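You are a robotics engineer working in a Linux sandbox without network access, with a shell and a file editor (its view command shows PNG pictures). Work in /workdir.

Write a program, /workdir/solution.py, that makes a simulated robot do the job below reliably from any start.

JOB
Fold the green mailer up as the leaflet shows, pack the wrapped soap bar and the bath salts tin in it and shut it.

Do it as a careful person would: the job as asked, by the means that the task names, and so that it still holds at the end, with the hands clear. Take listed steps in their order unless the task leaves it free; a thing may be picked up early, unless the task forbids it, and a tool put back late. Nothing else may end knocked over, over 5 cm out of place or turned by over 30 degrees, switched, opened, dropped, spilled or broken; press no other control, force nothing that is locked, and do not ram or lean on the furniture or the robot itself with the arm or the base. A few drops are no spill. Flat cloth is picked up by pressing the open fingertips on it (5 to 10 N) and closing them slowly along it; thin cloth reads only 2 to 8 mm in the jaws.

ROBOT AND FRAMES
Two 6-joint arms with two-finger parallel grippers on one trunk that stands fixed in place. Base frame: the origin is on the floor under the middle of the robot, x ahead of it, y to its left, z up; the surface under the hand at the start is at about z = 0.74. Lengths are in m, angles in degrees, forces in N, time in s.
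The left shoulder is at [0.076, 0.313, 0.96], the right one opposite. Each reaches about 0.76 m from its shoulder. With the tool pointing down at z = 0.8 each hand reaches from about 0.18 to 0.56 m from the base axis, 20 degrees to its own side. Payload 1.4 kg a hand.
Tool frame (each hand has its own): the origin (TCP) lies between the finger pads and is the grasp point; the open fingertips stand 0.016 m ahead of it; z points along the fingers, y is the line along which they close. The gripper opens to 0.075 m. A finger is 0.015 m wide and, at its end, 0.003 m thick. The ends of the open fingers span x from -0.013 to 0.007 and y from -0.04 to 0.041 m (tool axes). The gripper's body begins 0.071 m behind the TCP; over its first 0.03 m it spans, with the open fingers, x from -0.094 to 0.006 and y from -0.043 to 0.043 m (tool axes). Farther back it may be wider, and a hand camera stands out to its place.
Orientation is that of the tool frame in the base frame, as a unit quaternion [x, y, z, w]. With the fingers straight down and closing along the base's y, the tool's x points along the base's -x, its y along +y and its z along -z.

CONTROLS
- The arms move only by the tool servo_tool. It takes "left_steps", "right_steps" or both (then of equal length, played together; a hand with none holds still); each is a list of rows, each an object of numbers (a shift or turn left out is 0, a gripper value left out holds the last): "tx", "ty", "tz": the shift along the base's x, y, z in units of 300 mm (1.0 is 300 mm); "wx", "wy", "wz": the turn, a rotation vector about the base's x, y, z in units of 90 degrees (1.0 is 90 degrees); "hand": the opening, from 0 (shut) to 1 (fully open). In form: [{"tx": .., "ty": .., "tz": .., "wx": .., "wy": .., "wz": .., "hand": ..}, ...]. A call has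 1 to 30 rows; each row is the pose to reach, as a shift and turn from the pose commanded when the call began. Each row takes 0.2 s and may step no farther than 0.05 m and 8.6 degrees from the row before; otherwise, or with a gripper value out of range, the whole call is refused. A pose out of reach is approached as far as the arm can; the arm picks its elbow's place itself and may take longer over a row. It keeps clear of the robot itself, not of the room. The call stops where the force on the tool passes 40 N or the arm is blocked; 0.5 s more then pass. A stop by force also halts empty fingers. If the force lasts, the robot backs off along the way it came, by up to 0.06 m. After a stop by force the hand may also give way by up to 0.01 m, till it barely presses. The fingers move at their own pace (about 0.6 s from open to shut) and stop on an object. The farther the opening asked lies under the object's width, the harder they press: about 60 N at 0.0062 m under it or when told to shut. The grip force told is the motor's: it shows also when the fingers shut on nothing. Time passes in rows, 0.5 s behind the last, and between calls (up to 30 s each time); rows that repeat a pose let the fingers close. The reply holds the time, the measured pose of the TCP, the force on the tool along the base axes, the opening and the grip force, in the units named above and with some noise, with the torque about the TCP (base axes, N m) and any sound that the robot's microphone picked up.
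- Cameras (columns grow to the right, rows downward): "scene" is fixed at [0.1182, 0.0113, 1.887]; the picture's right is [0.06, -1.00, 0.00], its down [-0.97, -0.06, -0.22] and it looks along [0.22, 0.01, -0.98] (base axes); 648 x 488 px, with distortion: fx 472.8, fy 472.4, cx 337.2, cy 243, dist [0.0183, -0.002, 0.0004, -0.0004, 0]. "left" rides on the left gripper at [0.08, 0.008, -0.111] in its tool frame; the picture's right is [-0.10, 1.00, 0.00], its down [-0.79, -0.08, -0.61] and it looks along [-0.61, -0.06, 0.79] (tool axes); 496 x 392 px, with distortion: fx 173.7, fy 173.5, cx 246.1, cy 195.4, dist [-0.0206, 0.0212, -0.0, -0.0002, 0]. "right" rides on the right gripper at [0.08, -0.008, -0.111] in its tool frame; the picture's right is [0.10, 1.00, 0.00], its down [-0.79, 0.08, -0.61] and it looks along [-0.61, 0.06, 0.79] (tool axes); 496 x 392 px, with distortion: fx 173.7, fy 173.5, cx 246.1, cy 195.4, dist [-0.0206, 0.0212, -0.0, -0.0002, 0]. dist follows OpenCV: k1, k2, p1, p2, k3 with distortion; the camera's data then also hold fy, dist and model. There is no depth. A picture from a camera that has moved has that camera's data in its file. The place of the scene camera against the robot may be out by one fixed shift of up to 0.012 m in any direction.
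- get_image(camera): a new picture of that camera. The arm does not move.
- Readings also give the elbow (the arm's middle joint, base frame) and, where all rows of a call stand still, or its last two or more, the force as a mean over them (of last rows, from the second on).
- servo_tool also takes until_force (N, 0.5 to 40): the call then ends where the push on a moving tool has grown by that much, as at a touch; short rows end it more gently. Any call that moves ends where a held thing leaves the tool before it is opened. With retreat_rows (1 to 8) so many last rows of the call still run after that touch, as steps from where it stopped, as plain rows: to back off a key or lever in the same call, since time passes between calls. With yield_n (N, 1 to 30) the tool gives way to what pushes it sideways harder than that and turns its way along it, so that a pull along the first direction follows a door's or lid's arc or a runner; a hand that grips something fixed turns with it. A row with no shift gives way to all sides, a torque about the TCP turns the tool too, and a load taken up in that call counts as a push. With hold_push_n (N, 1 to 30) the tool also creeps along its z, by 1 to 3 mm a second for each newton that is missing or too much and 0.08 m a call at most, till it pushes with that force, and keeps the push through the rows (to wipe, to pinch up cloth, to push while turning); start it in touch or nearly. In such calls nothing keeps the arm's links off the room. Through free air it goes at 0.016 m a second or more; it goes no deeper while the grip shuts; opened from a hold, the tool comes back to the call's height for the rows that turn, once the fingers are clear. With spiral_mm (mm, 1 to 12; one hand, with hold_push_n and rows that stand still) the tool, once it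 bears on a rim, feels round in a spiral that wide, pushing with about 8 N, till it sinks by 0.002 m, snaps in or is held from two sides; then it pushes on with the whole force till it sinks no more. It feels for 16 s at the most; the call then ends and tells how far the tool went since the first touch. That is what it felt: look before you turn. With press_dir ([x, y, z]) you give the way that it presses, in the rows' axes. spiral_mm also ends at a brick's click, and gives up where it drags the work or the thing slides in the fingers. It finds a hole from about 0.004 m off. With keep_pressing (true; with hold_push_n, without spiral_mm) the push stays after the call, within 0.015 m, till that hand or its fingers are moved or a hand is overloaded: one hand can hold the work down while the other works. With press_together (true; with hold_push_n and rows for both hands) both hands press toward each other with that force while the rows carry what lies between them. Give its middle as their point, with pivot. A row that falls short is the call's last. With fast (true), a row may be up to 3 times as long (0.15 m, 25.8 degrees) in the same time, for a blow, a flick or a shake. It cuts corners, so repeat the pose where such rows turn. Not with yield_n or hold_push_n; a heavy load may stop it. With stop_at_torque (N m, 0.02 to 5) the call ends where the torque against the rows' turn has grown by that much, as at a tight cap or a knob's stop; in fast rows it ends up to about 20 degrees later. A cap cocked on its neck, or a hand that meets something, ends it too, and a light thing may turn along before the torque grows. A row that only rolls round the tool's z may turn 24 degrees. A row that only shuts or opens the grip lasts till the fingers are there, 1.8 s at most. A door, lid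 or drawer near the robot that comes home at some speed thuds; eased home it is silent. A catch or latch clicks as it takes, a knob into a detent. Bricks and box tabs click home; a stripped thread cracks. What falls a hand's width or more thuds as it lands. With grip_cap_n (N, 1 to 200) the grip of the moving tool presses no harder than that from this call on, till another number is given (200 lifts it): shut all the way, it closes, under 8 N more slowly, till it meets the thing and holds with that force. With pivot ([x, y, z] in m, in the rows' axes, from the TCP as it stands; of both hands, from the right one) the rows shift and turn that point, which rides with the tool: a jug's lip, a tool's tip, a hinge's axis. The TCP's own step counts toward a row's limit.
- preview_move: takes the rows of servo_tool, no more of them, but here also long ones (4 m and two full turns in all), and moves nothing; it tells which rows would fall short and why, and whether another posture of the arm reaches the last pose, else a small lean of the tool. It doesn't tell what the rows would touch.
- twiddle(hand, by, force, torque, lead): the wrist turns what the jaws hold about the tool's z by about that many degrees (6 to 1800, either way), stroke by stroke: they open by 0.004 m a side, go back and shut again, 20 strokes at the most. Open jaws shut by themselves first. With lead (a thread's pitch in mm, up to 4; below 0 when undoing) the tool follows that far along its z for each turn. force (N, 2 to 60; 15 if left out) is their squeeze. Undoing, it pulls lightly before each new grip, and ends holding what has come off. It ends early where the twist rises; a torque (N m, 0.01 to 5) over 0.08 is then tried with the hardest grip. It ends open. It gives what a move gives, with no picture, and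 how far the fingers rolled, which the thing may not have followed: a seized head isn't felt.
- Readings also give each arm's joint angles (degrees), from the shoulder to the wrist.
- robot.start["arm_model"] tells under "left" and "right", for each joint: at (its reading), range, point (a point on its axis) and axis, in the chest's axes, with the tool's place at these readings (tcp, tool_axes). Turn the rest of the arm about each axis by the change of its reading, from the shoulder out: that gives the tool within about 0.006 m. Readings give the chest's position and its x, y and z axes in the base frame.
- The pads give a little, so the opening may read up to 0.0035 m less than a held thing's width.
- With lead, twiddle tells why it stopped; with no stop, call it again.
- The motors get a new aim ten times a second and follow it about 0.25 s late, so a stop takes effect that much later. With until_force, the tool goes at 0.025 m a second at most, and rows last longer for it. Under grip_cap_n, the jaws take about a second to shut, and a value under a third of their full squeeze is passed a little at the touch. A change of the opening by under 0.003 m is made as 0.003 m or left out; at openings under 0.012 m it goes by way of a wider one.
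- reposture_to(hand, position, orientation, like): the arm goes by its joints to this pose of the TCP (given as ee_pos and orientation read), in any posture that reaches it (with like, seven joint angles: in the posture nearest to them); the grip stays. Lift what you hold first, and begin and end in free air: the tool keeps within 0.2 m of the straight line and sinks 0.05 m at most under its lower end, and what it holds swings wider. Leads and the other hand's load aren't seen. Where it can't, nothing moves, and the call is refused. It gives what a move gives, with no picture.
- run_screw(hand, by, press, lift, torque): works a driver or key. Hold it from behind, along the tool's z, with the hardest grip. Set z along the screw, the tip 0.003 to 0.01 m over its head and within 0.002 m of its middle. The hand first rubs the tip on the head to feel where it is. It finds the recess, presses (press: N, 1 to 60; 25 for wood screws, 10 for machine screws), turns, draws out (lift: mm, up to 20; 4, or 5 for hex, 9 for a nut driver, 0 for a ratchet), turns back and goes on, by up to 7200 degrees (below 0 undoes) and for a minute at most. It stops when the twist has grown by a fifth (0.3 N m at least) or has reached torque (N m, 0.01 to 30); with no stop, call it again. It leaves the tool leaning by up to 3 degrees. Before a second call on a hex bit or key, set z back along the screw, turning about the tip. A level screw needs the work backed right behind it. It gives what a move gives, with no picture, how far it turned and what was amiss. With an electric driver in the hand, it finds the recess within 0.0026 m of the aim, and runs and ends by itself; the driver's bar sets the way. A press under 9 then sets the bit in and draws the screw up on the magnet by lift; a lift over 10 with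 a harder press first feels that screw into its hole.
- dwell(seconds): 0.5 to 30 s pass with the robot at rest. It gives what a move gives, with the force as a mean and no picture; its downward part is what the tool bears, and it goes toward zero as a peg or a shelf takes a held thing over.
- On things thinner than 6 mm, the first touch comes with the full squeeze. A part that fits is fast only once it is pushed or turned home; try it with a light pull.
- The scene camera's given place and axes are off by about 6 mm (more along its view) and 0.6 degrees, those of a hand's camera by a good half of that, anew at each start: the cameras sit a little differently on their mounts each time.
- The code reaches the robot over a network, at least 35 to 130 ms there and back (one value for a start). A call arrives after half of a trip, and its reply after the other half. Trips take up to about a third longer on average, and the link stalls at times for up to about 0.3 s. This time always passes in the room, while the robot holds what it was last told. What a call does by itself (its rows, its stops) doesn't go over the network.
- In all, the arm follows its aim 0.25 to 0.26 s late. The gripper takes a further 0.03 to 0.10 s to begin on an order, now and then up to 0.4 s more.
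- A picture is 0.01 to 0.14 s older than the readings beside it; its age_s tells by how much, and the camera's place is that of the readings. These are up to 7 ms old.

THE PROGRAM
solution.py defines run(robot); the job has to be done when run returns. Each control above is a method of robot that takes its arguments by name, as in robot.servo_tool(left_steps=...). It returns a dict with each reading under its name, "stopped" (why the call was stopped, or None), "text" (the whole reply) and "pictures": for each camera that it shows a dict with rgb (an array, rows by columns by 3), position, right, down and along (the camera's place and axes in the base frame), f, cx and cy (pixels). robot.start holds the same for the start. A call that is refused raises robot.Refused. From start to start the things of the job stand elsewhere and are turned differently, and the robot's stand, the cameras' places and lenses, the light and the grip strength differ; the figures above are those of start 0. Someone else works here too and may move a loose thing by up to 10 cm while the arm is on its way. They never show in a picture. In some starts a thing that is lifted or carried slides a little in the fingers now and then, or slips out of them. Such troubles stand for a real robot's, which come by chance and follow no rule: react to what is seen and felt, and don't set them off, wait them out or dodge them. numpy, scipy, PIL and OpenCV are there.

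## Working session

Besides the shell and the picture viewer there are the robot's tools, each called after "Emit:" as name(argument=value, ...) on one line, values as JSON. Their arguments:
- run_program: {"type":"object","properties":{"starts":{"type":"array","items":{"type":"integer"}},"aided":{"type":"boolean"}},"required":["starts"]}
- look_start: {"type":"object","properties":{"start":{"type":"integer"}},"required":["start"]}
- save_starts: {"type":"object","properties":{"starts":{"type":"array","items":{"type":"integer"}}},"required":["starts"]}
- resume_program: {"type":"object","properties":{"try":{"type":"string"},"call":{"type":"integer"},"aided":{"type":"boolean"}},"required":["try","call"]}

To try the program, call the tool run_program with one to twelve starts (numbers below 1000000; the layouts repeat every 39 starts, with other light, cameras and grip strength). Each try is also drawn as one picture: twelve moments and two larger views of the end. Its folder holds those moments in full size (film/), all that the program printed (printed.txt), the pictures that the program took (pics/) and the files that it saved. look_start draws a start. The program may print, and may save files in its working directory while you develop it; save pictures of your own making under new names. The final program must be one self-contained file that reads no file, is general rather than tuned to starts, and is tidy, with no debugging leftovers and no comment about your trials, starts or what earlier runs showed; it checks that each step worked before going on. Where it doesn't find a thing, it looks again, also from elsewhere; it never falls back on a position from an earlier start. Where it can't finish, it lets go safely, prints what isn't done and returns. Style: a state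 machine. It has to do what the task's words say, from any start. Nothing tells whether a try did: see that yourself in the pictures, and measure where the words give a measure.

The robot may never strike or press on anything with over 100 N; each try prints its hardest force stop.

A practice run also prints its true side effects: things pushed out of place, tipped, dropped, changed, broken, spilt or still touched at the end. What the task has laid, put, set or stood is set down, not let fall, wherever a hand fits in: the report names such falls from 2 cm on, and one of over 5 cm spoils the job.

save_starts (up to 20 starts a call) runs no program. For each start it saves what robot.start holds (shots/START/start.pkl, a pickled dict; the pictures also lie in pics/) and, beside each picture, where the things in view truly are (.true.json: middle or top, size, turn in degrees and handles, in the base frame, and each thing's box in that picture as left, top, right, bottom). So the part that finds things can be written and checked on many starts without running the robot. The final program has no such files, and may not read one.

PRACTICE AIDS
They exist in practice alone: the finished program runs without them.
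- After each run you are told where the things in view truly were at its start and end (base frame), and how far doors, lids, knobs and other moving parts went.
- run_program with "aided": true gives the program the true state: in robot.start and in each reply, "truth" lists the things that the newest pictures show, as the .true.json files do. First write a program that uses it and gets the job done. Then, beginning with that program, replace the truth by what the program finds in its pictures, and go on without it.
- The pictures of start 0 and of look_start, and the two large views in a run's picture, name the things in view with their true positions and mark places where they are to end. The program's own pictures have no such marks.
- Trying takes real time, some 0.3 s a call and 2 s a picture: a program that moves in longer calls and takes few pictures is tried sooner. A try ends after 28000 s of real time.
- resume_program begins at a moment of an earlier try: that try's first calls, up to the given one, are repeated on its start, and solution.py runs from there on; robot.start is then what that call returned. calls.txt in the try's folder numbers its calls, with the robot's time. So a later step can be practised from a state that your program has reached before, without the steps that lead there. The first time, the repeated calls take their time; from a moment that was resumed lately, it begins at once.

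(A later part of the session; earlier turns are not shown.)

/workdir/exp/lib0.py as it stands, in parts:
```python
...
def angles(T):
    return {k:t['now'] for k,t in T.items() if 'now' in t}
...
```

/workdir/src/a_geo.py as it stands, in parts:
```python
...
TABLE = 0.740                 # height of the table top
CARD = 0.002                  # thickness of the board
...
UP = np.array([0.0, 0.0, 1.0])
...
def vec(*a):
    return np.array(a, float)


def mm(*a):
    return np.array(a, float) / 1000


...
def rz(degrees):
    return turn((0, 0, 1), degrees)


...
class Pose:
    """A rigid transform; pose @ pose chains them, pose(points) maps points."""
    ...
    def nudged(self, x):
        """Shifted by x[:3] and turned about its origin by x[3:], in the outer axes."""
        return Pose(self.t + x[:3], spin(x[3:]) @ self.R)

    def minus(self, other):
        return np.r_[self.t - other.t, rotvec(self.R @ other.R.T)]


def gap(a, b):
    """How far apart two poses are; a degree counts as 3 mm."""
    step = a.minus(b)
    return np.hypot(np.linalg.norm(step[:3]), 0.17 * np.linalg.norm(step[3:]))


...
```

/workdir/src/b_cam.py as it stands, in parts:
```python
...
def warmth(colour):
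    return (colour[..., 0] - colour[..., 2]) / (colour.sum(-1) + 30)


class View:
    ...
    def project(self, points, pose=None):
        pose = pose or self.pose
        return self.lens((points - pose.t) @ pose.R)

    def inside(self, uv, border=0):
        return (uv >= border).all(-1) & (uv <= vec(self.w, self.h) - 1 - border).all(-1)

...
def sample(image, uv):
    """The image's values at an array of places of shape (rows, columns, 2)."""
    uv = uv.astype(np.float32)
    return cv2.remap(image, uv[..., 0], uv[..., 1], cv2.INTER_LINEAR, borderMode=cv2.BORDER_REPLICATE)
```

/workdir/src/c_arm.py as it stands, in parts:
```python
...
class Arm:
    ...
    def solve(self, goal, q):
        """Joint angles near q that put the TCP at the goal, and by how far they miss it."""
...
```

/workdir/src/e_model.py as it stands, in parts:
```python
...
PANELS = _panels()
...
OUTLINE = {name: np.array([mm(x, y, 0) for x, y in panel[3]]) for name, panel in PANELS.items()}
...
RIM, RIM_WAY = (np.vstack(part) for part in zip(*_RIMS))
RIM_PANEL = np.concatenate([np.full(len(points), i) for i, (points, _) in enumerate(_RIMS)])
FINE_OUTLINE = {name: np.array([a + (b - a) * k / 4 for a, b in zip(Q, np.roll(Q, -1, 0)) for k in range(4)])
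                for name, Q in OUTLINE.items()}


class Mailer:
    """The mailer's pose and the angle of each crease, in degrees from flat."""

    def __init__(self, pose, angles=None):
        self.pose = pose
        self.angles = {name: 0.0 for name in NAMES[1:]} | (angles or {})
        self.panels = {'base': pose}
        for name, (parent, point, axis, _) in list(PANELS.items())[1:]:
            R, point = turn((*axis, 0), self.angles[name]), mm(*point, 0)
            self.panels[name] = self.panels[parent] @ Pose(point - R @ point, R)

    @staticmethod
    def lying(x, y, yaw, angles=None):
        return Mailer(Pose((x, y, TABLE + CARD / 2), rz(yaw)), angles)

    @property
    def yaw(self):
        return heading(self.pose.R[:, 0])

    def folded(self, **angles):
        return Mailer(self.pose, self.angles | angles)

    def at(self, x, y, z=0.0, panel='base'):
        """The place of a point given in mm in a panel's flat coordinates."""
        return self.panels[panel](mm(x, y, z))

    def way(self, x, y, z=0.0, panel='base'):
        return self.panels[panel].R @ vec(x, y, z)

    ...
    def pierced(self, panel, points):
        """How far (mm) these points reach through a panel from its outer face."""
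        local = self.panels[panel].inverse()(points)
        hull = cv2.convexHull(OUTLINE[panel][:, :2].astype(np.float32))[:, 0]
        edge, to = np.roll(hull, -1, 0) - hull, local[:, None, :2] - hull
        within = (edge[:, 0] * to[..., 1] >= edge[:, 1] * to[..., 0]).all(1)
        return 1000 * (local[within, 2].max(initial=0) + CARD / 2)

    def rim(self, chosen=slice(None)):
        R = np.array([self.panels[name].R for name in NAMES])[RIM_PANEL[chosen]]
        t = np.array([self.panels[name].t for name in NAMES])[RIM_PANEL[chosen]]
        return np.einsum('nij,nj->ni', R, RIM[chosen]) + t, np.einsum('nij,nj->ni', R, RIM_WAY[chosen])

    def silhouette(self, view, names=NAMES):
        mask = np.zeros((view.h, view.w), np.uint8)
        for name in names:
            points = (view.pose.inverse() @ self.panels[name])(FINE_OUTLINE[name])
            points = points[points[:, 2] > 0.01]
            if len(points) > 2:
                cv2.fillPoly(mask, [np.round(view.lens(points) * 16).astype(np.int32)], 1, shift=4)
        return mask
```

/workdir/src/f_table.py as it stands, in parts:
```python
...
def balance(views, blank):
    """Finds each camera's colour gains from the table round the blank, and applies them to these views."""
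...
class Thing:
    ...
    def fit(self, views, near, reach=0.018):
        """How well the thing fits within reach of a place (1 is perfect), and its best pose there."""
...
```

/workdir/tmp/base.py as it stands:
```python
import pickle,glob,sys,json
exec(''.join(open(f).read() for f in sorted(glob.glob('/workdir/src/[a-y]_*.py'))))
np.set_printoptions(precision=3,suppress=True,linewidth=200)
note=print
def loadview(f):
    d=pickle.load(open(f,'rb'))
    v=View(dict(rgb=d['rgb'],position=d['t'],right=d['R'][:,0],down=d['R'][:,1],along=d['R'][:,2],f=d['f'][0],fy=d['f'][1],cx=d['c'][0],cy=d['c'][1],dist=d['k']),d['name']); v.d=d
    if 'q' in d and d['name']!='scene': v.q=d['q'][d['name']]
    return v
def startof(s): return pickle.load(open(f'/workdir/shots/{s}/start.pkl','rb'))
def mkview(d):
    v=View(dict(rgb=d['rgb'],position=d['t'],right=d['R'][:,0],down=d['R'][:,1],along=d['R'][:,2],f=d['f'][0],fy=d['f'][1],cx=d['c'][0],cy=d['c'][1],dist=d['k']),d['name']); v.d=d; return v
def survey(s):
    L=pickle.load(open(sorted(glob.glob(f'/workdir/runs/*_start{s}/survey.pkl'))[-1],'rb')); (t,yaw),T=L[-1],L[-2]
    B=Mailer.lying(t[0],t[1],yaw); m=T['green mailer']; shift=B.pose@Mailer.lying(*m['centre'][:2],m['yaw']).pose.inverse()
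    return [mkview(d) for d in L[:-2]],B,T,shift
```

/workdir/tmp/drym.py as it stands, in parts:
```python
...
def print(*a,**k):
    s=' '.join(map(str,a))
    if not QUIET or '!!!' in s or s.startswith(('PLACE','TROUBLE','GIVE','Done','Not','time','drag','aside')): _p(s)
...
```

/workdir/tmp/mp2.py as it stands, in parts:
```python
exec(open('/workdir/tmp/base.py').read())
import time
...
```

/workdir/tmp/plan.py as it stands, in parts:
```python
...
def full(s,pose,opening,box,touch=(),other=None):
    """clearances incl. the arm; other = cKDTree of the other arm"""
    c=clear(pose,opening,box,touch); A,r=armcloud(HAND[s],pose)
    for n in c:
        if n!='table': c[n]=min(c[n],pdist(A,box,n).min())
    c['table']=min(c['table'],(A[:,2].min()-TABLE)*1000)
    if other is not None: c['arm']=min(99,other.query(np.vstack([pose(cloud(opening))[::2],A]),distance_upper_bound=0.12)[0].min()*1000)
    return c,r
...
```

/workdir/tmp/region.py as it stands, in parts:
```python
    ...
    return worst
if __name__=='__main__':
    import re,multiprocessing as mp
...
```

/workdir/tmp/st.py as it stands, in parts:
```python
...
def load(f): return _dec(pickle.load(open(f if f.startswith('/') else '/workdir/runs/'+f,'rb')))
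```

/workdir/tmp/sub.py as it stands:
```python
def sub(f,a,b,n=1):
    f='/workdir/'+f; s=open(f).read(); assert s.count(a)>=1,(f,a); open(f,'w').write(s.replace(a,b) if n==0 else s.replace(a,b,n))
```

```bash
cd /workdir && grep -h "^\[" runs/0{56,57,60,62,67,69,73,74,82,85}_start8/log.txt | grep -v "  \. " | sed -E 's/M \[([-0-9. ,]+), 0.741\]/\1/' | cut -c1-210 | head -40; python3 - <<'E'
import glob,os,pickle
tr=[]
for f in sorted(glob.glob('/workdir/runs/0[5-8]*_start8/view_*_scene.pkl')):
    n=int(f[-14:-10]); d=os.path.dirname(f)
    if os.path.exists(f'{d}/view_{n-1:04d}_right.pkl') and os.path.exists(f'{d}/view_{n-2:04d}_left.pkl'): tr.append((d[-10:-7],n))
print(len(tr),tr)
E
```

```text
[77]  0.368, 0.005 yaw -93.0 tilt 0 front=15 lid=23 wingR=0
[79] fork 0.368, 0.005 yaw -93.0 tilt 0 front=15 lid=23 wingR=0
[83] gripped 0.368, 0.005 yaw -93.0 tilt 0 front=15 back=3 lid=34 wingR=29
[86] 55 0.368, 0.005 yaw -93.0 tilt 0 front=15 back=54 lid=35 wingR=25
[89] 150 0.368, 0.005 yaw -93.0 tilt 0 front=15 back=138 lid=-45 earBR=-1 wingR=21
[92] 80 0.369, 0.006 yaw -92.0 tilt 0 front=15 back=75 lid=-14 earBR=-1 wingR=10 earBL=-1
[96] free 0.369, 0.006 yaw -92.0 tilt 0 front=15 back=61 earBR=-1 wingR=11 earBL=-1
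[95] 160 0.368, 0.005 yaw -93.0 tilt 0 front=15 back=156 lid=-61 earBR=-49 wingR=20 wingL=1
[98] 80 0.37, 0.006 yaw -92.0 tilt 0 front=15 back=82 lid=-20 earBR=-26 wingR=1 earBL=-27
[102] free 0.37, 0.006 yaw -92.0 tilt 0 front=15 back=81 lid=-24 earBR=-26 wingR=9 earBL=-27
[107] pinned C 0.367, 0.008 yaw -92.0 tilt 0 front=15 back=81 lid=-24 earBR=-26 wingR=9 earBL=-27 wingL=1
[110] 60 0.367, 0.008 yaw -92.0 tilt 0 front=55 back=81 lid=-24 earBR=-26 wingR=9 earBL=-27
[112] 90 0.367, 0.008 yaw -92.0 tilt 0 front=88 back=81 lid=-24 earBR=-26 wingR=9 earBL=-27
[117] pressed front 152 0.371, 0.01 yaw -91.0 tilt 0 front=149 back=81 lid=-24 earFR=-26 earBR=-26 wingR=9 earFL=-26 earBL=-26
[121] front 0.372, 0.01 yaw -91.0 tilt 0 front=84 back=81 lid=-24 earFR=-10 earBR=-26 wingR=9 earFL=-10 earBL=-26 wingL=1
[165]  0.372, 0.011 yaw -91.0 tilt 0 front=69 back=81 innerR=14 earFR=81 outerL=1 earFL=-10 earBL=-26 wingL=1
[168] under 0.373, 0.011 yaw -90.0 tilt 0 front=69 back=81 lid=-26 outerR=8 innerR=27 earFR=81 earBR=83 earFL=-10 earBL=-26 wingL=1
[171] 55 0.373, 0.011 yaw -90.0 tilt 0 front=69 back=81 outerR=57 topR=4 innerR=20 earFR=81 earBR=83 wingR=9 earFL=-10 earBL=-26
[174] 92 0.373, 0.011 yaw -90.0 tilt 0 front=69 back=81 outerR=92 topR=5 innerR=19 earFR=95 earBR=101 wingR=9 earFL=-10 earBL=-26
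[177] be90 0.373, 0.011 yaw -90.0 tilt 0 front=69 back=81 outerR=92 topR=20 innerR=75 earFR=95 earBR=98 wingR=9 earFL=-10 earBL=-26
[180] be135 0.373, 0.011 yaw -90.0 tilt 0 front=69 back=81 outerR=90 topR=15 innerR=108 earFR=90 earBR=90 wingR=9 earFL=-10 earBL=-26
[183] be165 0.373, 0.011 yaw -90.0 tilt 0 front=70 back=81 outerR=91 topR=22 innerR=115 earFR=90 earBR=92 wingR=9 earFL=-10 earBL=-26
[186] pinch 0.373, 0.011 yaw -90.0 tilt 0 front=70 back=81 outerR=90 topR=23 innerR=114 earFR=90 earBR=91 wingR=9 earFL=-10 earBL=-26
[189] open 0.373, 0.011 yaw -90.0 tilt 0 front=70 back=81 outerR=90 topR=19 innerR=112 earFR=90 earBR=90 wingR=9 earFL=-10 earBL=-26
[189] down 20, grip 25 0.372, 0.012 yaw -90.0 tilt 0 front=82 back=82 outerR=90 topR=54 innerR=125 earFR=90 earBR=90 wingR=9 earFL=-10 earBL=-26
[191] down 20, grip 10 0.372, 0.012 yaw -90.0 tilt 0 front=82 back=82 outerR=90 topR=56 innerR=124 earFR=90 earBR=90 wingR=9 earFL=-10 earBL=-26
[193] down 25, grip 10 0.372, 0.012 yaw -90.0 tilt 0 front=82 back=82 outerR=90 topR=56 innerR=123 earFR=90 earBR=90 wingR=9 earFL=-10 earBL=-26
[195] down 5, grip 60 0.372, 0.012 yaw -90.0 tilt 0 front=82 back=82 outerR=90 topR=57 innerR=123 earFR=90 earBR=90 wingR=9 earFL=-10 earBL=-26
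[197] open 0.372, 0.012 yaw -90.0 tilt 0 front=82 back=82 outerR=90 topR=46 innerR=117 earFR=90 earBR=90 wingR=9 earFL=-10 earBL=-26
[201] free 0.372, 0.012 yaw -90.0 tilt 0 front=82 back=81 lid=-26 topR=31 innerR=73 earFR=81 earBR=83 earFL=-10 earBL=-26 wingL=1
[201] open, pressed 0.373, 0.012 yaw -89.0 tilt 0 front=83 back=83 lid=-26 outerR=90 topR=73 innerR=105 earFR=90 earBR=90 wingR=9 earFL=-10 earBL=-26
[203] lifted 0.373, 0.012 yaw -89.0 tilt 0 front=83 back=83 lid=-26 outerR=89 topR=59 innerR=100 earFR=89 earBR=89 wingR=9 earFL=-10 earBL=-26
[207] free 0.373, 0.012 yaw -89.0 tilt 0 front=83 back=81 lid=-26 topR=38 innerR=72 earFR=82 earBR=83 earFL=-10 earBL=-26 wingL=1
[209] dwell 10 0.374, 0.012 yaw -89.0 tilt 0 front=83 back=81 lid=-26 topR=38 innerR=72 earFR=82 earBR=83 earFL=-10 earBL=-26 wingL=1
[211] dwell 30 0.374, 0.012 yaw -89.0 tilt 0 front=83 back=81 lid=-26 topR=38 innerR=72 earFR=82 earBR=83 earFL=-10 earBL=-26 wingL=1
[213] dwell 30 0.374, 0.012 yaw -89.0 tilt 0 front=83 back=81 lid=-26 topR=38 innerR=72 earFR=82 earBR=83 earFL=-10 earBL=-26 wingL=1
[122]  0.372, 0.01 yaw -91.0 tilt 0 front=84 back=81 lid=-24 earFR=-10 earBR=-26 wingR=9 earFL=-10 earBL=-26 wingL=1
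[127] pinned 0.37, 0.01 yaw -91.0 tilt 0 front=84 back=81 lid=-24 earBR=-26 earFL=-10 earBL=-26 wingL=1
[130] pressed 148 0.37, 0.01 yaw -91.0 tilt 0 front=151 back=81 lid=-24 earFR=-28 earBR=-26 earFL=-28 earBL=-26
[133] after 148 10 0.37, 0.01 yaw -91.0 tilt 0 front=91 back=81 lid=-24 earFR=-19 earFL=-19 earBL=-26 wingL=1
75 [('051', 63), ('051', 68), ('051', 72), ('051', 76), ('051', 80), ('051', 96), ('055', 70), ('055', 76), ('055', 92), ('055', 97), ('056', 96), ('057', 102), ('057', 107), ('057', 121), ('058', 127), ('058', 137), ('058', 145), ('059', 157), ('059', 164), ('061', 170), ('061', 176), ('061', 193), ('062', 201), ('063', 205), ('066', 212), ('067', 207), ('069', 127), ('070', 93), ('070', 97), ('070', 110), ('070', 114), ('072', 98), ('072', 110), ('072', 114), ('072', 124), ('072', 135), ('073', 135), ('073', 140), ('073', 158), ('073', 171), ('073', 178), ('074', 133), ('074', 138), ('074', 158), ('074', 171), ('074', 178), ('074', 184), ('075', 213), ('077', 206), ('078', 219), ('079', 225), ('079', 237), ('079', 243), ('079', 267), ('080', 280), ('080', 307), ('081', 313), ('081', 340), ('081', 344), ('082', 350), ('082', 362), ('082', 374), ('082', 402), ('082', 406), ('083', 388), ('083', 406), ('083', 414), ('083', 418), ('084', 388), ('084', 409), ('084', 417), ('084', 421), ('085', 416), ('085', 420), ('085', 424)]
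```

```bash
cd /workdir && rm -f tmp/m.png; python3 - <<'E'
import pickle,cv2,numpy as np
ims=[]
for r,n in (('073',178),('074',184),('081',344),('085',424)):
    for c,k in (('left',2),('right',1),('scene',0)):
        im=pickle.load(open(f'/workdir/runs/{r}_start8/view_{n-k:04d}_{c}.pkl','rb'))['rgb'][...,::-1]
        if c=='scene': im=cv2.resize(im[150:346,210:458],(496,392),interpolation=cv2.INTER_CUBIC)
        ims.append(im)
cv2.imwrite('/workdir/tmp/m.png',np.vstack([np.hstack(ims[i:i+3]) for i in range(0,12,3)]))
E
```

```text
(no output)
```

View /workdir/tmp/m.png

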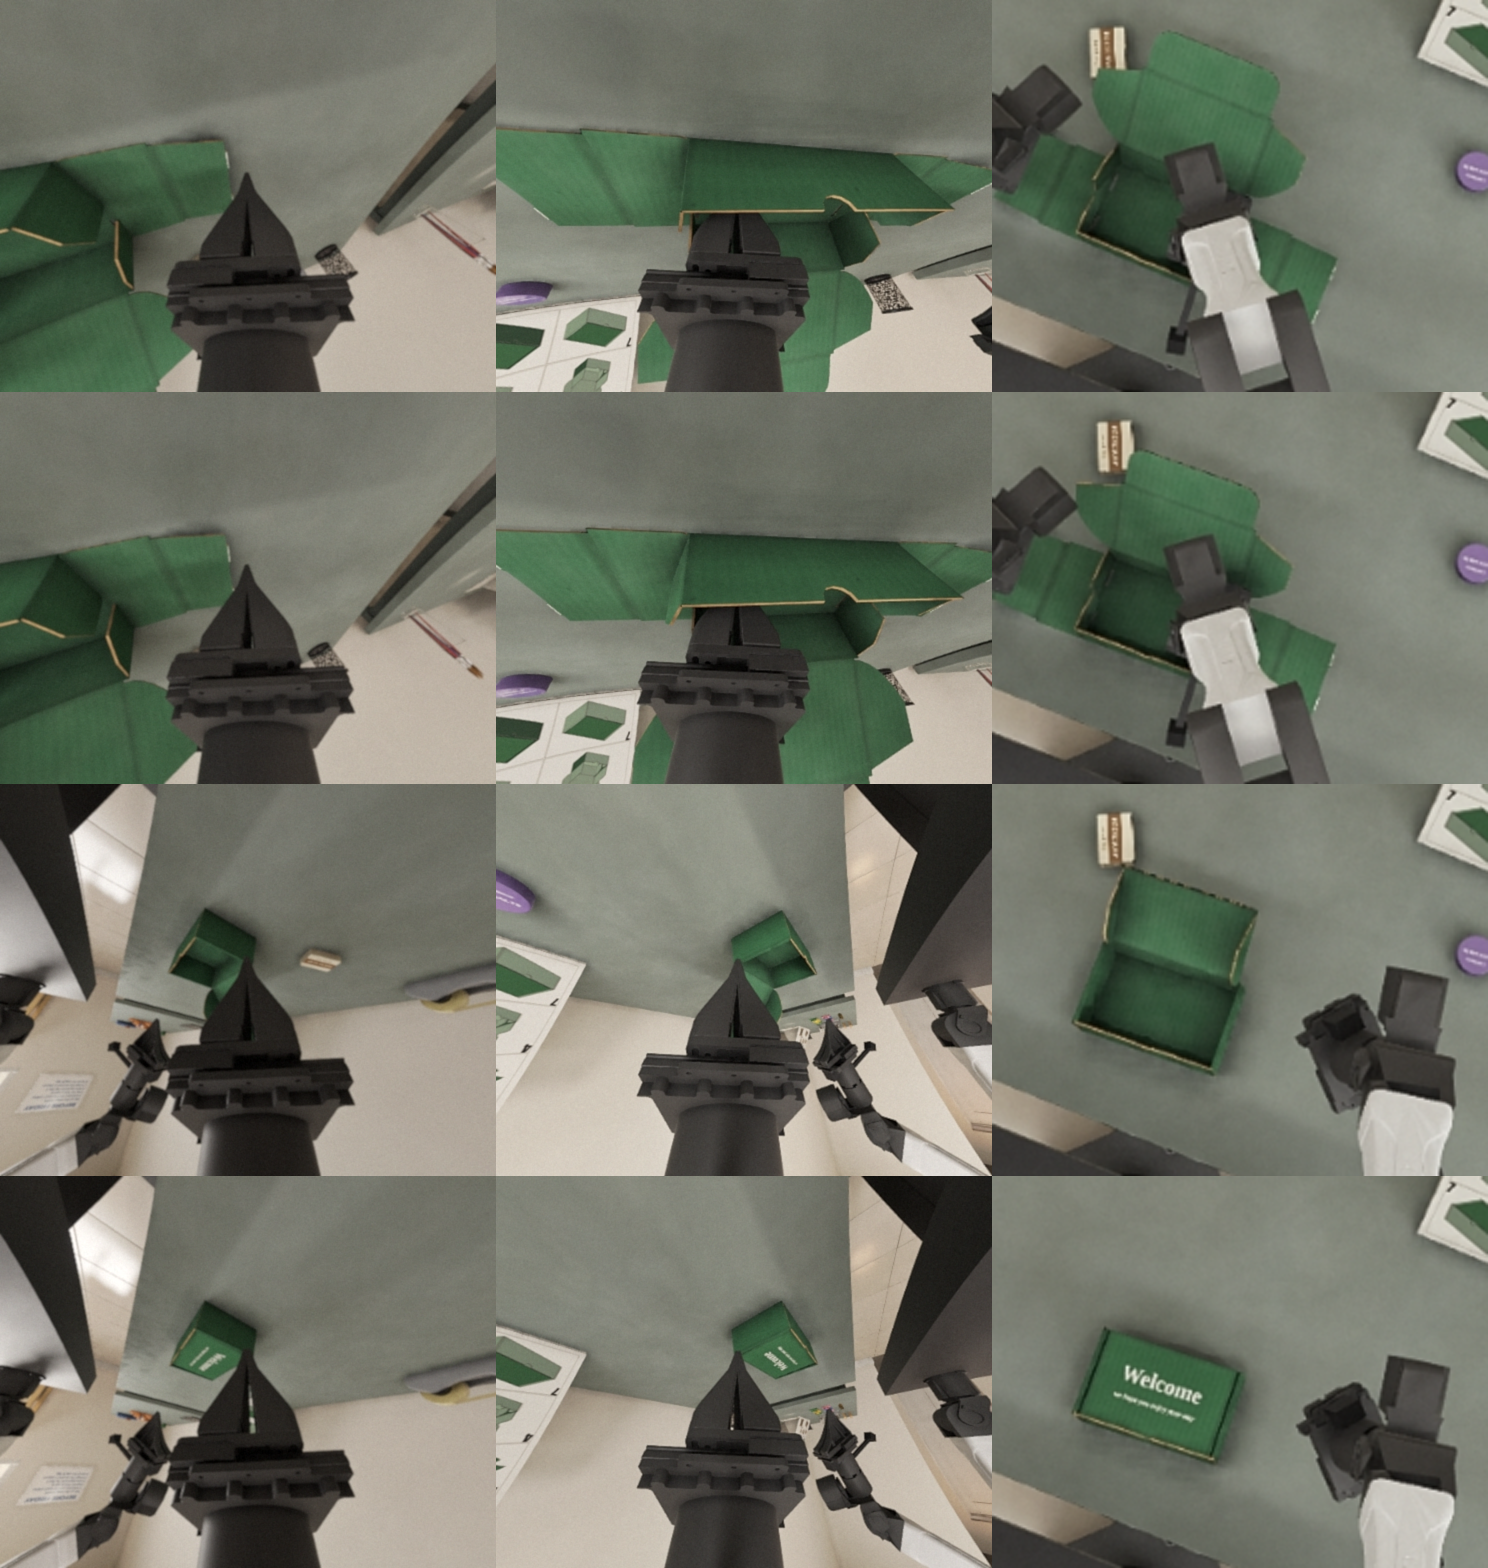

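```bash
cd /workdir && cat > tmp/ed.py <<'E'
exec(open('/workdir/tmp/sub.py').read())
sub('src/e_model.py','''                for name, Q in OUTLINE.items()}
''','''                for name, Q in OUTLINE.items()}


def _flat_map():
    numbers = np.full((640, 640), -1, np.int16)
    for i, name in enumerate(NAMES):
        cv2.fillPoly(numbers, [np.round((OUTLINE[name][:, :2] * 1000 + 320) * 16).astype(np.int32)], i, shift=4)
    return numbers


def panel_at(points, numbers=_flat_map()):
    """The number of the panel at each of these points of the flat blank, or -1."""
    cells = np.clip(points[..., :2] * 1000 + 320.5, 0, 639).astype(int)
    return numbers[cells[..., 1], cells[..., 0]]


def lineage(name):
    """A panel and those that it hangs on."""
    return [name] + lineage(PANELS[name][0]) if name else []


RIM_CUT = panel_at(RIM + 0.0018 * np.cross(RIM_WAY, UP)) < 0            # cut edges, as against creases
RIM_HANGS_ON = np.array([[crease in lineage(name) for crease in NAMES] for name in NAMES])[RIM_PANEL]
''')
sub('src/e_model.py','''            self.panels[name] = self.panels[parent] @ Pose(point - R @ point, R)
''','''            self.panels[name] = self.panels[parent] @ Pose(point - R @ point, R)
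        self.R = np.array([panel.R for panel in self.panels.values()])
        self.t = np.array([panel.t for panel in self.panels.values()])
''')
sub('src/e_model.py','''        R = np.array([self.panels[name].R for name in NAMES])[RIM_PANEL[chosen]]
        t = np.array([self.panels[name].t for name in NAMES])[RIM_PANEL[chosen]]
''','''        """Points along all outlines, and the outlines' direction there."""
        R, t = self.R[RIM_PANEL[chosen]], self.t[RIM_PANEL[chosen]]
''')
sub('src/e_model.py','''    def silhouette(self, view, names=NAMES):
        mask = np.zeros((view.h, view.w), np.uint8)
        for name in names:
''','''    def hides(self, points, eye):
        """Which of these points a panel hides from the eye."""
        local, eye = (points - self.t[:, None]) @ self.R, (eye - self.t[:, None]) @ self.R
        beyond = local[..., 2] * np.sign(eye[..., 2]) < -0.7 * CARD
        crossing = eye + (local - eye) * (eye[..., 2] / np.where(beyond, eye[..., 2] - local[..., 2], 1))[..., None]
        return (beyond & (panel_at(crossing) == np.arange(len(NAMES))[:, None])).any(0)

    def silhouette(self, view):
        mask = np.zeros((view.h, view.w), np.uint8)
        for name in NAMES:
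''')
E
python3 tmp/ed.py; cat > src/f_track.py <<'E'
# ---------------------------------------------------------------- following the mailer as it is folded

class Sight:
    """A view made ready to be compared with the mailer.  doubt is the uncertainty of its pose (m, degrees)."""

    def __init__(self, view, doubt):
        self.view, self.told = view, view.pose
        self.doubt = np.repeat([doubt[0], np.radians(doubt[1])], 3)
        light, plain = view.soft[..., 1], view.green < 0.085
        robot = (light < 72) & (warmth(view.soft) < 0.04) | (light > 175) & (view.name == 'scene')
        self.covered = cv2.morphologyEx((plain & robot).astype(np.float32), cv2.MORPH_OPEN, np.ones((4, 4)))
        self.vote = (np.where(plain, -1, 1) * (1 - self.covered)).astype(np.float32)

    def edges(self, mailer, mask):
        """The rim points at which the green should be seen to end: numbers, places, picture places and normals."""
        view, (points, ways) = self.view, mailer.rim()
        faces, eye = mailer.R[RIM_PANEL, :, 2], view.pose.t - points
        facing, far = np.sign((faces * eye).sum(1))[:, None], np.linalg.norm(eye, axis=1)
        cut_pixels = RIM_CUT * (np.cross(ways, faces) * eye).sum(1) * CARD * view.f[0] / far ** 2
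        points = points + faces * facing * CARD / 2
        uv = view.project(points)
        along = view.project(points + ways * 1e-3) - uv
        normals = facing * along[:, ::-1] * vec(-1, 1) / (np.linalg.norm(along, axis=1)[:, None] + 1e-9)
        behind = sample(mask, (uv + 2.5 * normals)[None])[0]
        covered = sample(self.covered, np.stack([uv - 2 * normals, uv + 2 * normals])).max(0)
        seen = np.flatnonzero(((cut_pixels > 0.45) | (behind == 0)) & (covered < 0.3) & view.inside(uv, 4)
                              & (eye @ view.pose.R[:, 2] < -0.02))
        seen = seen[~mailer.hides(points[seen], view.pose.t)]
        return seen, points[seen], uv[seen], normals[seen]

    def drops(self, uv, normals, reach):
        """How clearly (0 to 1) the green ends within reach pixels of each place, and how far out."""
        if not len(uv):
            return np.zeros(0), np.zeros(0)
        s = np.arange(-reach - 1.5, reach + 1.6, 0.5)
        line = uv[:, None] + normals[:, None] * s[None, :, None]
        green, free = sample(self.view.green, line), sample(self.covered, line + 1.5 * normals[:, None]) < 0.3
        drop = (green[:, :-4] - green[:, 4:]) * (green[:, :-4] > 0.075) * free[:, 4:]
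        rows, s = np.arange(len(uv)), s[2:-2]
        nearness = np.exp(-0.5 * (s / reach) ** 2)
        best = (np.minimum(drop, 0.04 + drop / 8) * nearness)[:, 1:-1].argmax(1) + 1
        before, peak, after = (drop[rows, best + k] for k in (-1, 0, 1))
        offset = s[best] + np.clip(0.25 * (after - before) / np.maximum(2 * peak - before - after, 1e-4), -0.5, 0.5)
        return np.clip(peak / 0.03 - 0.4, 0, 1) * nearness[best] ** 0.5, offset

    def agreement(self, mailer, reach=2.0):
        """How well this mailer agrees with the picture: a score, and the clearness of each edge point."""
        mask = mailer.silhouette(self.view)
        clear = self.drops(*self.edges(mailer, mask)[2:], reach)[0]
        pixel = 100 * np.linalg.norm(self.view.pose.t - mailer.pose.t) / self.view.f[0]
        return (clear - 0.3).sum() + 0.25 * pixel ** 2 * cv2.mean(self.vote * mask)[0] * mask.size, clear


def refine(sights, mailer, spreads, reaches):
    """Fits the mailer's pose, the creases named in spreads and the cameras' poses to the edges in the pictures."""
    loose, first = [NAMES.index(name) for name in spreads], mailer
    size = 3 + len(loose)
    spread = np.concatenate([(0.02, 0.02, 0.2), np.radians(list(spreads.values())), *[s.doubt for s in sights]])
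    x = np.concatenate([np.zeros(size), *[s.view.pose.minus(s.told) for s in sights]])
    for reach in reaches:
        H, g = np.diag(spread ** -2.0), -x / spread ** 2
        hinges = [(mailer.at(*PANELS[name][1], 0, name), mailer.way(*PANELS[name][2], 0, name)) for name in spreads]
        for k, sight in enumerate(sights):
            view = sight.view
            seen, points, uv, normals = sight.edges(mailer, mailer.silhouette(view))
            clear, offset = sight.drops(uv, normals, reach)
            slope = np.stack([((view.project(points + d) - uv) * normals).sum(1) for d in 1e-4 * np.eye(3)], 1) / 1e-4
            J = np.zeros((len(seen), len(x)))
            J[:, :2], J[:, 2] = slope[:, :2], np.cross(points - mailer.pose.t, slope)[:, 2]
            for j, (point, axis) in enumerate(hinges):
                J[:, 3 + j] = RIM_HANGS_ON[seen, loose[j]] * (np.cross(points - point, slope) @ axis)
            J[:, size + 6 * k:size + 6 * k + 6] = -np.hstack([slope, np.cross(points - view.pose.t, slope)])
            variance = 0.6 ** 2 + (0.0008 * np.linalg.norm(slope, axis=1)) ** 2
            weight = 0.3 * clear / (variance + offset ** 2 * min(1, 3 / reach) ** 2)
            H, g = H + J.T @ (J * weight[:, None]), g + J.T @ (weight * offset)
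        x = x + np.linalg.solve(H, g)
        mailer = Mailer(first.pose.nudged(np.r_[x[:2], 0, 0, 0, x[2]]),
                        first.angles | {name: first.angles[name] + np.degrees(d) for name, d in zip(spreads, x[3:])})
        for sight, shift in zip(sights, x[size:].reshape(-1, 6)):
            sight.view.pose = sight.told.nudged(shift)
    return mailer


def likely_pose(scene, mailer):
    """Where the mailer's outline fits the view from above best, within 0.14 m and 45 degrees of its pose."""
    view, best = scene.view, (-np.inf,)
    pixel = (view.pose.t[2] - TABLE) / view.f[0]
    reach, edge = int(0.14 / pixel), 300
    vote = np.pad(scene.vote, edge)
    for yaw in range(-45, 46, 3):
        turned = Mailer(Pose(mailer.pose.t, rz(yaw) @ mailer.pose.R), mailer.angles)
        mask = turned.silhouette(view).astype(np.float32)
        u, v, w, h = cv2.boundingRect(mask.astype(np.uint8))
        score = cv2.matchTemplate(vote[edge + v - reach:edge + v + h + reach, edge + u - reach:edge + u + w + reach],
                                  mask[v:v + h, u:u + w], cv2.TM_CCORR)
        _, top, _, place = cv2.minMaxLoc(score)
        best = max(best, (top - abs(yaw), place, yaw))
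    uv = view.project(mailer.pose.t + np.array([(0, 0, 0), mm(1, 0, 0), mm(0, 1, 0)]))
    shift = np.linalg.solve((uv[1:] - uv[0]).T, np.subtract(best[1], reach))
    return Pose(mailer.pose.t + mm(*shift, 0), rz(best[2]) @ mailer.pose.R)


def track(sights, before, pose, angles, touched):
    """The mailer as the pictures show it, and the share of its edges that were found.

    pose is where it is expected, angles gives the expected angle and the range of each crease that has been worked on
    since, and touched names the creases that are no longer flat.  The last sight is the view from above.
    """
    guess = Mailer(pose, before.angles | {name: angle for name, (angle, _) in angles.items()})
    spreads = {name: angles.get(name, (0, 3))[1] for name in NAMES if name in touched}
    poses, found = [pose, likely_pose(sights[-1], guess)], []

    def score(mailer):
        surprise = sum(min(4, 2 * ((mailer.angles[name] - angle) / within) ** 2) for name, (angle, within) in angles.items())
        return sum(sight.agreement(mailer)[0] for sight in sights) - surprise

    for start in poses[:1 + (gap(*poses) > 0.008)]:
        for sight in sights:
            sight.view.pose = sight.told
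        mailer = refine(sights, Mailer(start, guess.angles), spreads, (8, 6, 4))
        for whole in (True, False):
            for name in (name for name in NAMES if name in angles):
                (angle, within), now = angles[name], mailer.angles[name]
                low, high = min(angle - within, before.angles[name] - 5), max(angle + within, before.angles[name] + 5)
                trials = [now, *np.arange(low, high, 3)] if whole else now + np.arange(-12, 13, 3)
                mailer = max((mailer.folded(**{name: trial}) for trial in trials), key=score)
            mailer = refine(sights, mailer, spreads, (4, 3, 2) if whole else (2, 2, 2))
        found.append((score(mailer), np.concatenate([sight.agreement(mailer)[1] for sight in sights]).mean(), mailer))
    _, share, mailer = max(found, key=lambda fit: fit[0])
    return mailer, share


E
cat > tmp/t1.py <<'E'
exec(open('/workdir/tmp/base.py').read()); import time,os
TN=None
def draw(sights,m,out):
    ims=[]
    for s in sights:
        v=s.view; im=cv2.resize(np.clip(v.colour,0,255).astype(np.uint8)[...,::-1],None,fx=2,fy=2,interpolation=cv2.INTER_CUBIC)
        seen,p,uv,n=s.edges(m,m.silhouette(v)); c,o=s.drops(uv,n,2.0)
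        for a,k in zip(uv,c): cv2.circle(im,tuple(np.round((a*2+0.5)*16).astype(int)),20,(0,255,255) if k>0.5 else (0,0,255),-1,cv2.LINE_AA,4)
        ctr=np.clip(np.round(np.median(uv,0)*2 if len(uv) else (400,400)).astype(int),(270,220),(im.shape[1]-270,im.shape[0]-220)); ims.append(im[ctr[1]-220:ctr[1]+220,ctr[0]-270:ctr[0]+270])
    out.append(np.hstack(ims))
def case(r,n):
    V=[loadview(f'/workdir/runs/{r}_start8/view_{n-k:04d}_{c}.pkl') for c,k in (('left',2),('right',1),('scene',0))]
    T=V[-1].d['truth']; m=T['green mailer']; sh=SH
    true=Mailer(sh@Mailer.lying(*m['centre'][:2],m['yaw']).pose,{k:T[k]['now'] for k in NAMES[1:] if k in T})
    for v in V: v.balance(G[v.name])
    return V,true
V,B,T_,SH=survey(8); G=balance(V,B)
if __name__=='__main__':
    out=[]
    for r,n in (('073',178),('074',184),('081',344),('085',424)):
        V,true=case(r,n); S=[Sight(v,(0.0015,0.08) if v.name=='scene' else (0.005,1.5)) for v in V]
        t0=time.time(); m=refine(S,true,{k:3 for k in NAMES[1:] if abs(true.angles[k])>1},(8,6,4,3,2,2)); 
        print(r,n,round(time.time()-t0,2),m.pose.minus(true.pose)[[0,1,5]]*(1000,1000,57.3),{k:(round(true.angles[k]),round(m.angles[k]-true.angles[k],1)) for k in NAMES[1:] if abs(true.angles[k])>1})
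        print('   ',[(round(s.agreement(m)[1].mean(),2),np.round(s.view.pose.minus(s.told)*np.repeat([1000,57.3],3),1)) for s in S])
        draw(S,m,out)
    cv2.imwrite('/workdir/tmp/m.png',np.vstack(out))
E
rm -f tmp/m.png; python3 tmp/t1.py | sed 's/np.float64//g; s/np.float32//g; s/array//g'
```

```text
Traceback (most recent call last):
  File "/workdir/tmp/t1.py", line 17, in <module>
    V,B,T_,SH=survey(8); G=balance(V,B)
              ~~~~~~^^^
  File "<string>", line 14, in survey
IndexError: list index out of range
```

View /workdir/tmp/m.png

```text
The path /workdir/tmp/m.png does not exist. Please provide a valid path.
```

```bash
cd /workdir && python3 - <<'E'
exec(open('/workdir/tmp/sub.py').read())
sub('tmp/t1.py',"V,B,T_,SH=survey(8); G=balance(V,B)","""def st(f): return pickle.load(open('/workdir/runs/'+f,'rb'))['d']
G=st('087_start8/state_37.pkl')['rig']['d']['gains']; SH=st(glob.glob('/workdir/runs/085_start8/state_*')[0][14:])['shift']['d']; SH=Pose(SH['t'],SH['R'])""")
E
rm -f tmp/m.png; python3 tmp/t1.py | sed 's/np.float64//g; s/np.float32//g; s/array//g'
```

```text
073 178 0.05 [-0.879  1.294 -0.009] {'front': (92, (0.0)), 'back': (79, (-3.8)), 'earFR': (82, (-0.2)), 'earBR': (89, (0.6)), 'innerL': (13, (0.6)), 'earFL': (86, (0.9)), 'earBL': (78, (0.3))}
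    [((0.8), ([-1.3,  0.7,  1.9, -0.4,  0.1,  0.3])), ((0.81), ([ 3.4, -1.8,  2.2,  0.7, -0.4, -0.1])), ((0.41), ([-0.2,  0.1,  0.4,  0. , -0. , -0. ]))]
074 184 0.04 [-0.434  1.475 -0.522] {'front': (92, (-0.9)), 'back': (92, (-2.7)), 'earFR': (68, (-0.2)), 'earBR': (89, (0.6)), 'innerL': (15, (0.9)), 'earFL': (91, (1.2)), 'earBL': (83, (1.0))}
    [((0.84), ([-1.8,  0.1,  2.2,  0.1, -0. ,  0.1])), ((0.85), ([ 2.8, -2.5,  1.8,  0.8, -0.6,  0. ])), ((0.54), ([-0.1,  0.2,  0.4,  0. ,  0. , -0. ]))]
081 344 0.05 [ 9.48   2.866 -0.254] {'front': (91, (-5.1)), 'back': (90, (3.0)), 'lid': (-40, (4.1)), 'tuck': (54, (0.0)), 'outerR': (90, (-4.7)), 'topR': (88, (-0.9)), 'innerR': (91, (-0.2)), 'wingR': (95, (-1.0)), 'outerL': (90, (1.1)), 'topL': (89, (-0.7)), 'innerL': (90, (-0.2)), 'earBL': (90, (0.1)), 'wingL': (95, (3.4))}
    [((0.72), ([ 2.7, -6.4, -0.7, -0.5, -2.1, -0.6])), ((0.75), ([ 0.1,  0.1,  0.4,  0.6, -2.2,  0.1])), ((0.65), ([-0.3,  0.6,  1.1,  0. ,  0. ,  0. ]))]
085 424 0.06 [ 5.822  1.539 -0.353] {'front': (89, (-3.8)), 'back': (91, (6.3)), 'lid': (92, (-0.2)), 'tuck': (88, (0.0)), 'outerR': (90, (-3.1)), 'topR': (88, (-0.9)), 'innerR': (91, (-0.2)), 'wingR': (95, (0.0)), 'outerL': (90, (3.6)), 'topL': (89, (0.0)), 'innerL': (90, (-0.0))}
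    [((0.66), ([ 4.7, -8.3, -8.3, -1.4, -0.4, -0.2])), ((0.72), ([ 4.5,  3.9, -8.1,  1.4, -0.5,  0.2])), ((0.61), ([-0.9,  0.4,  0.5,  0. ,  0.1,  0. ]))]
```

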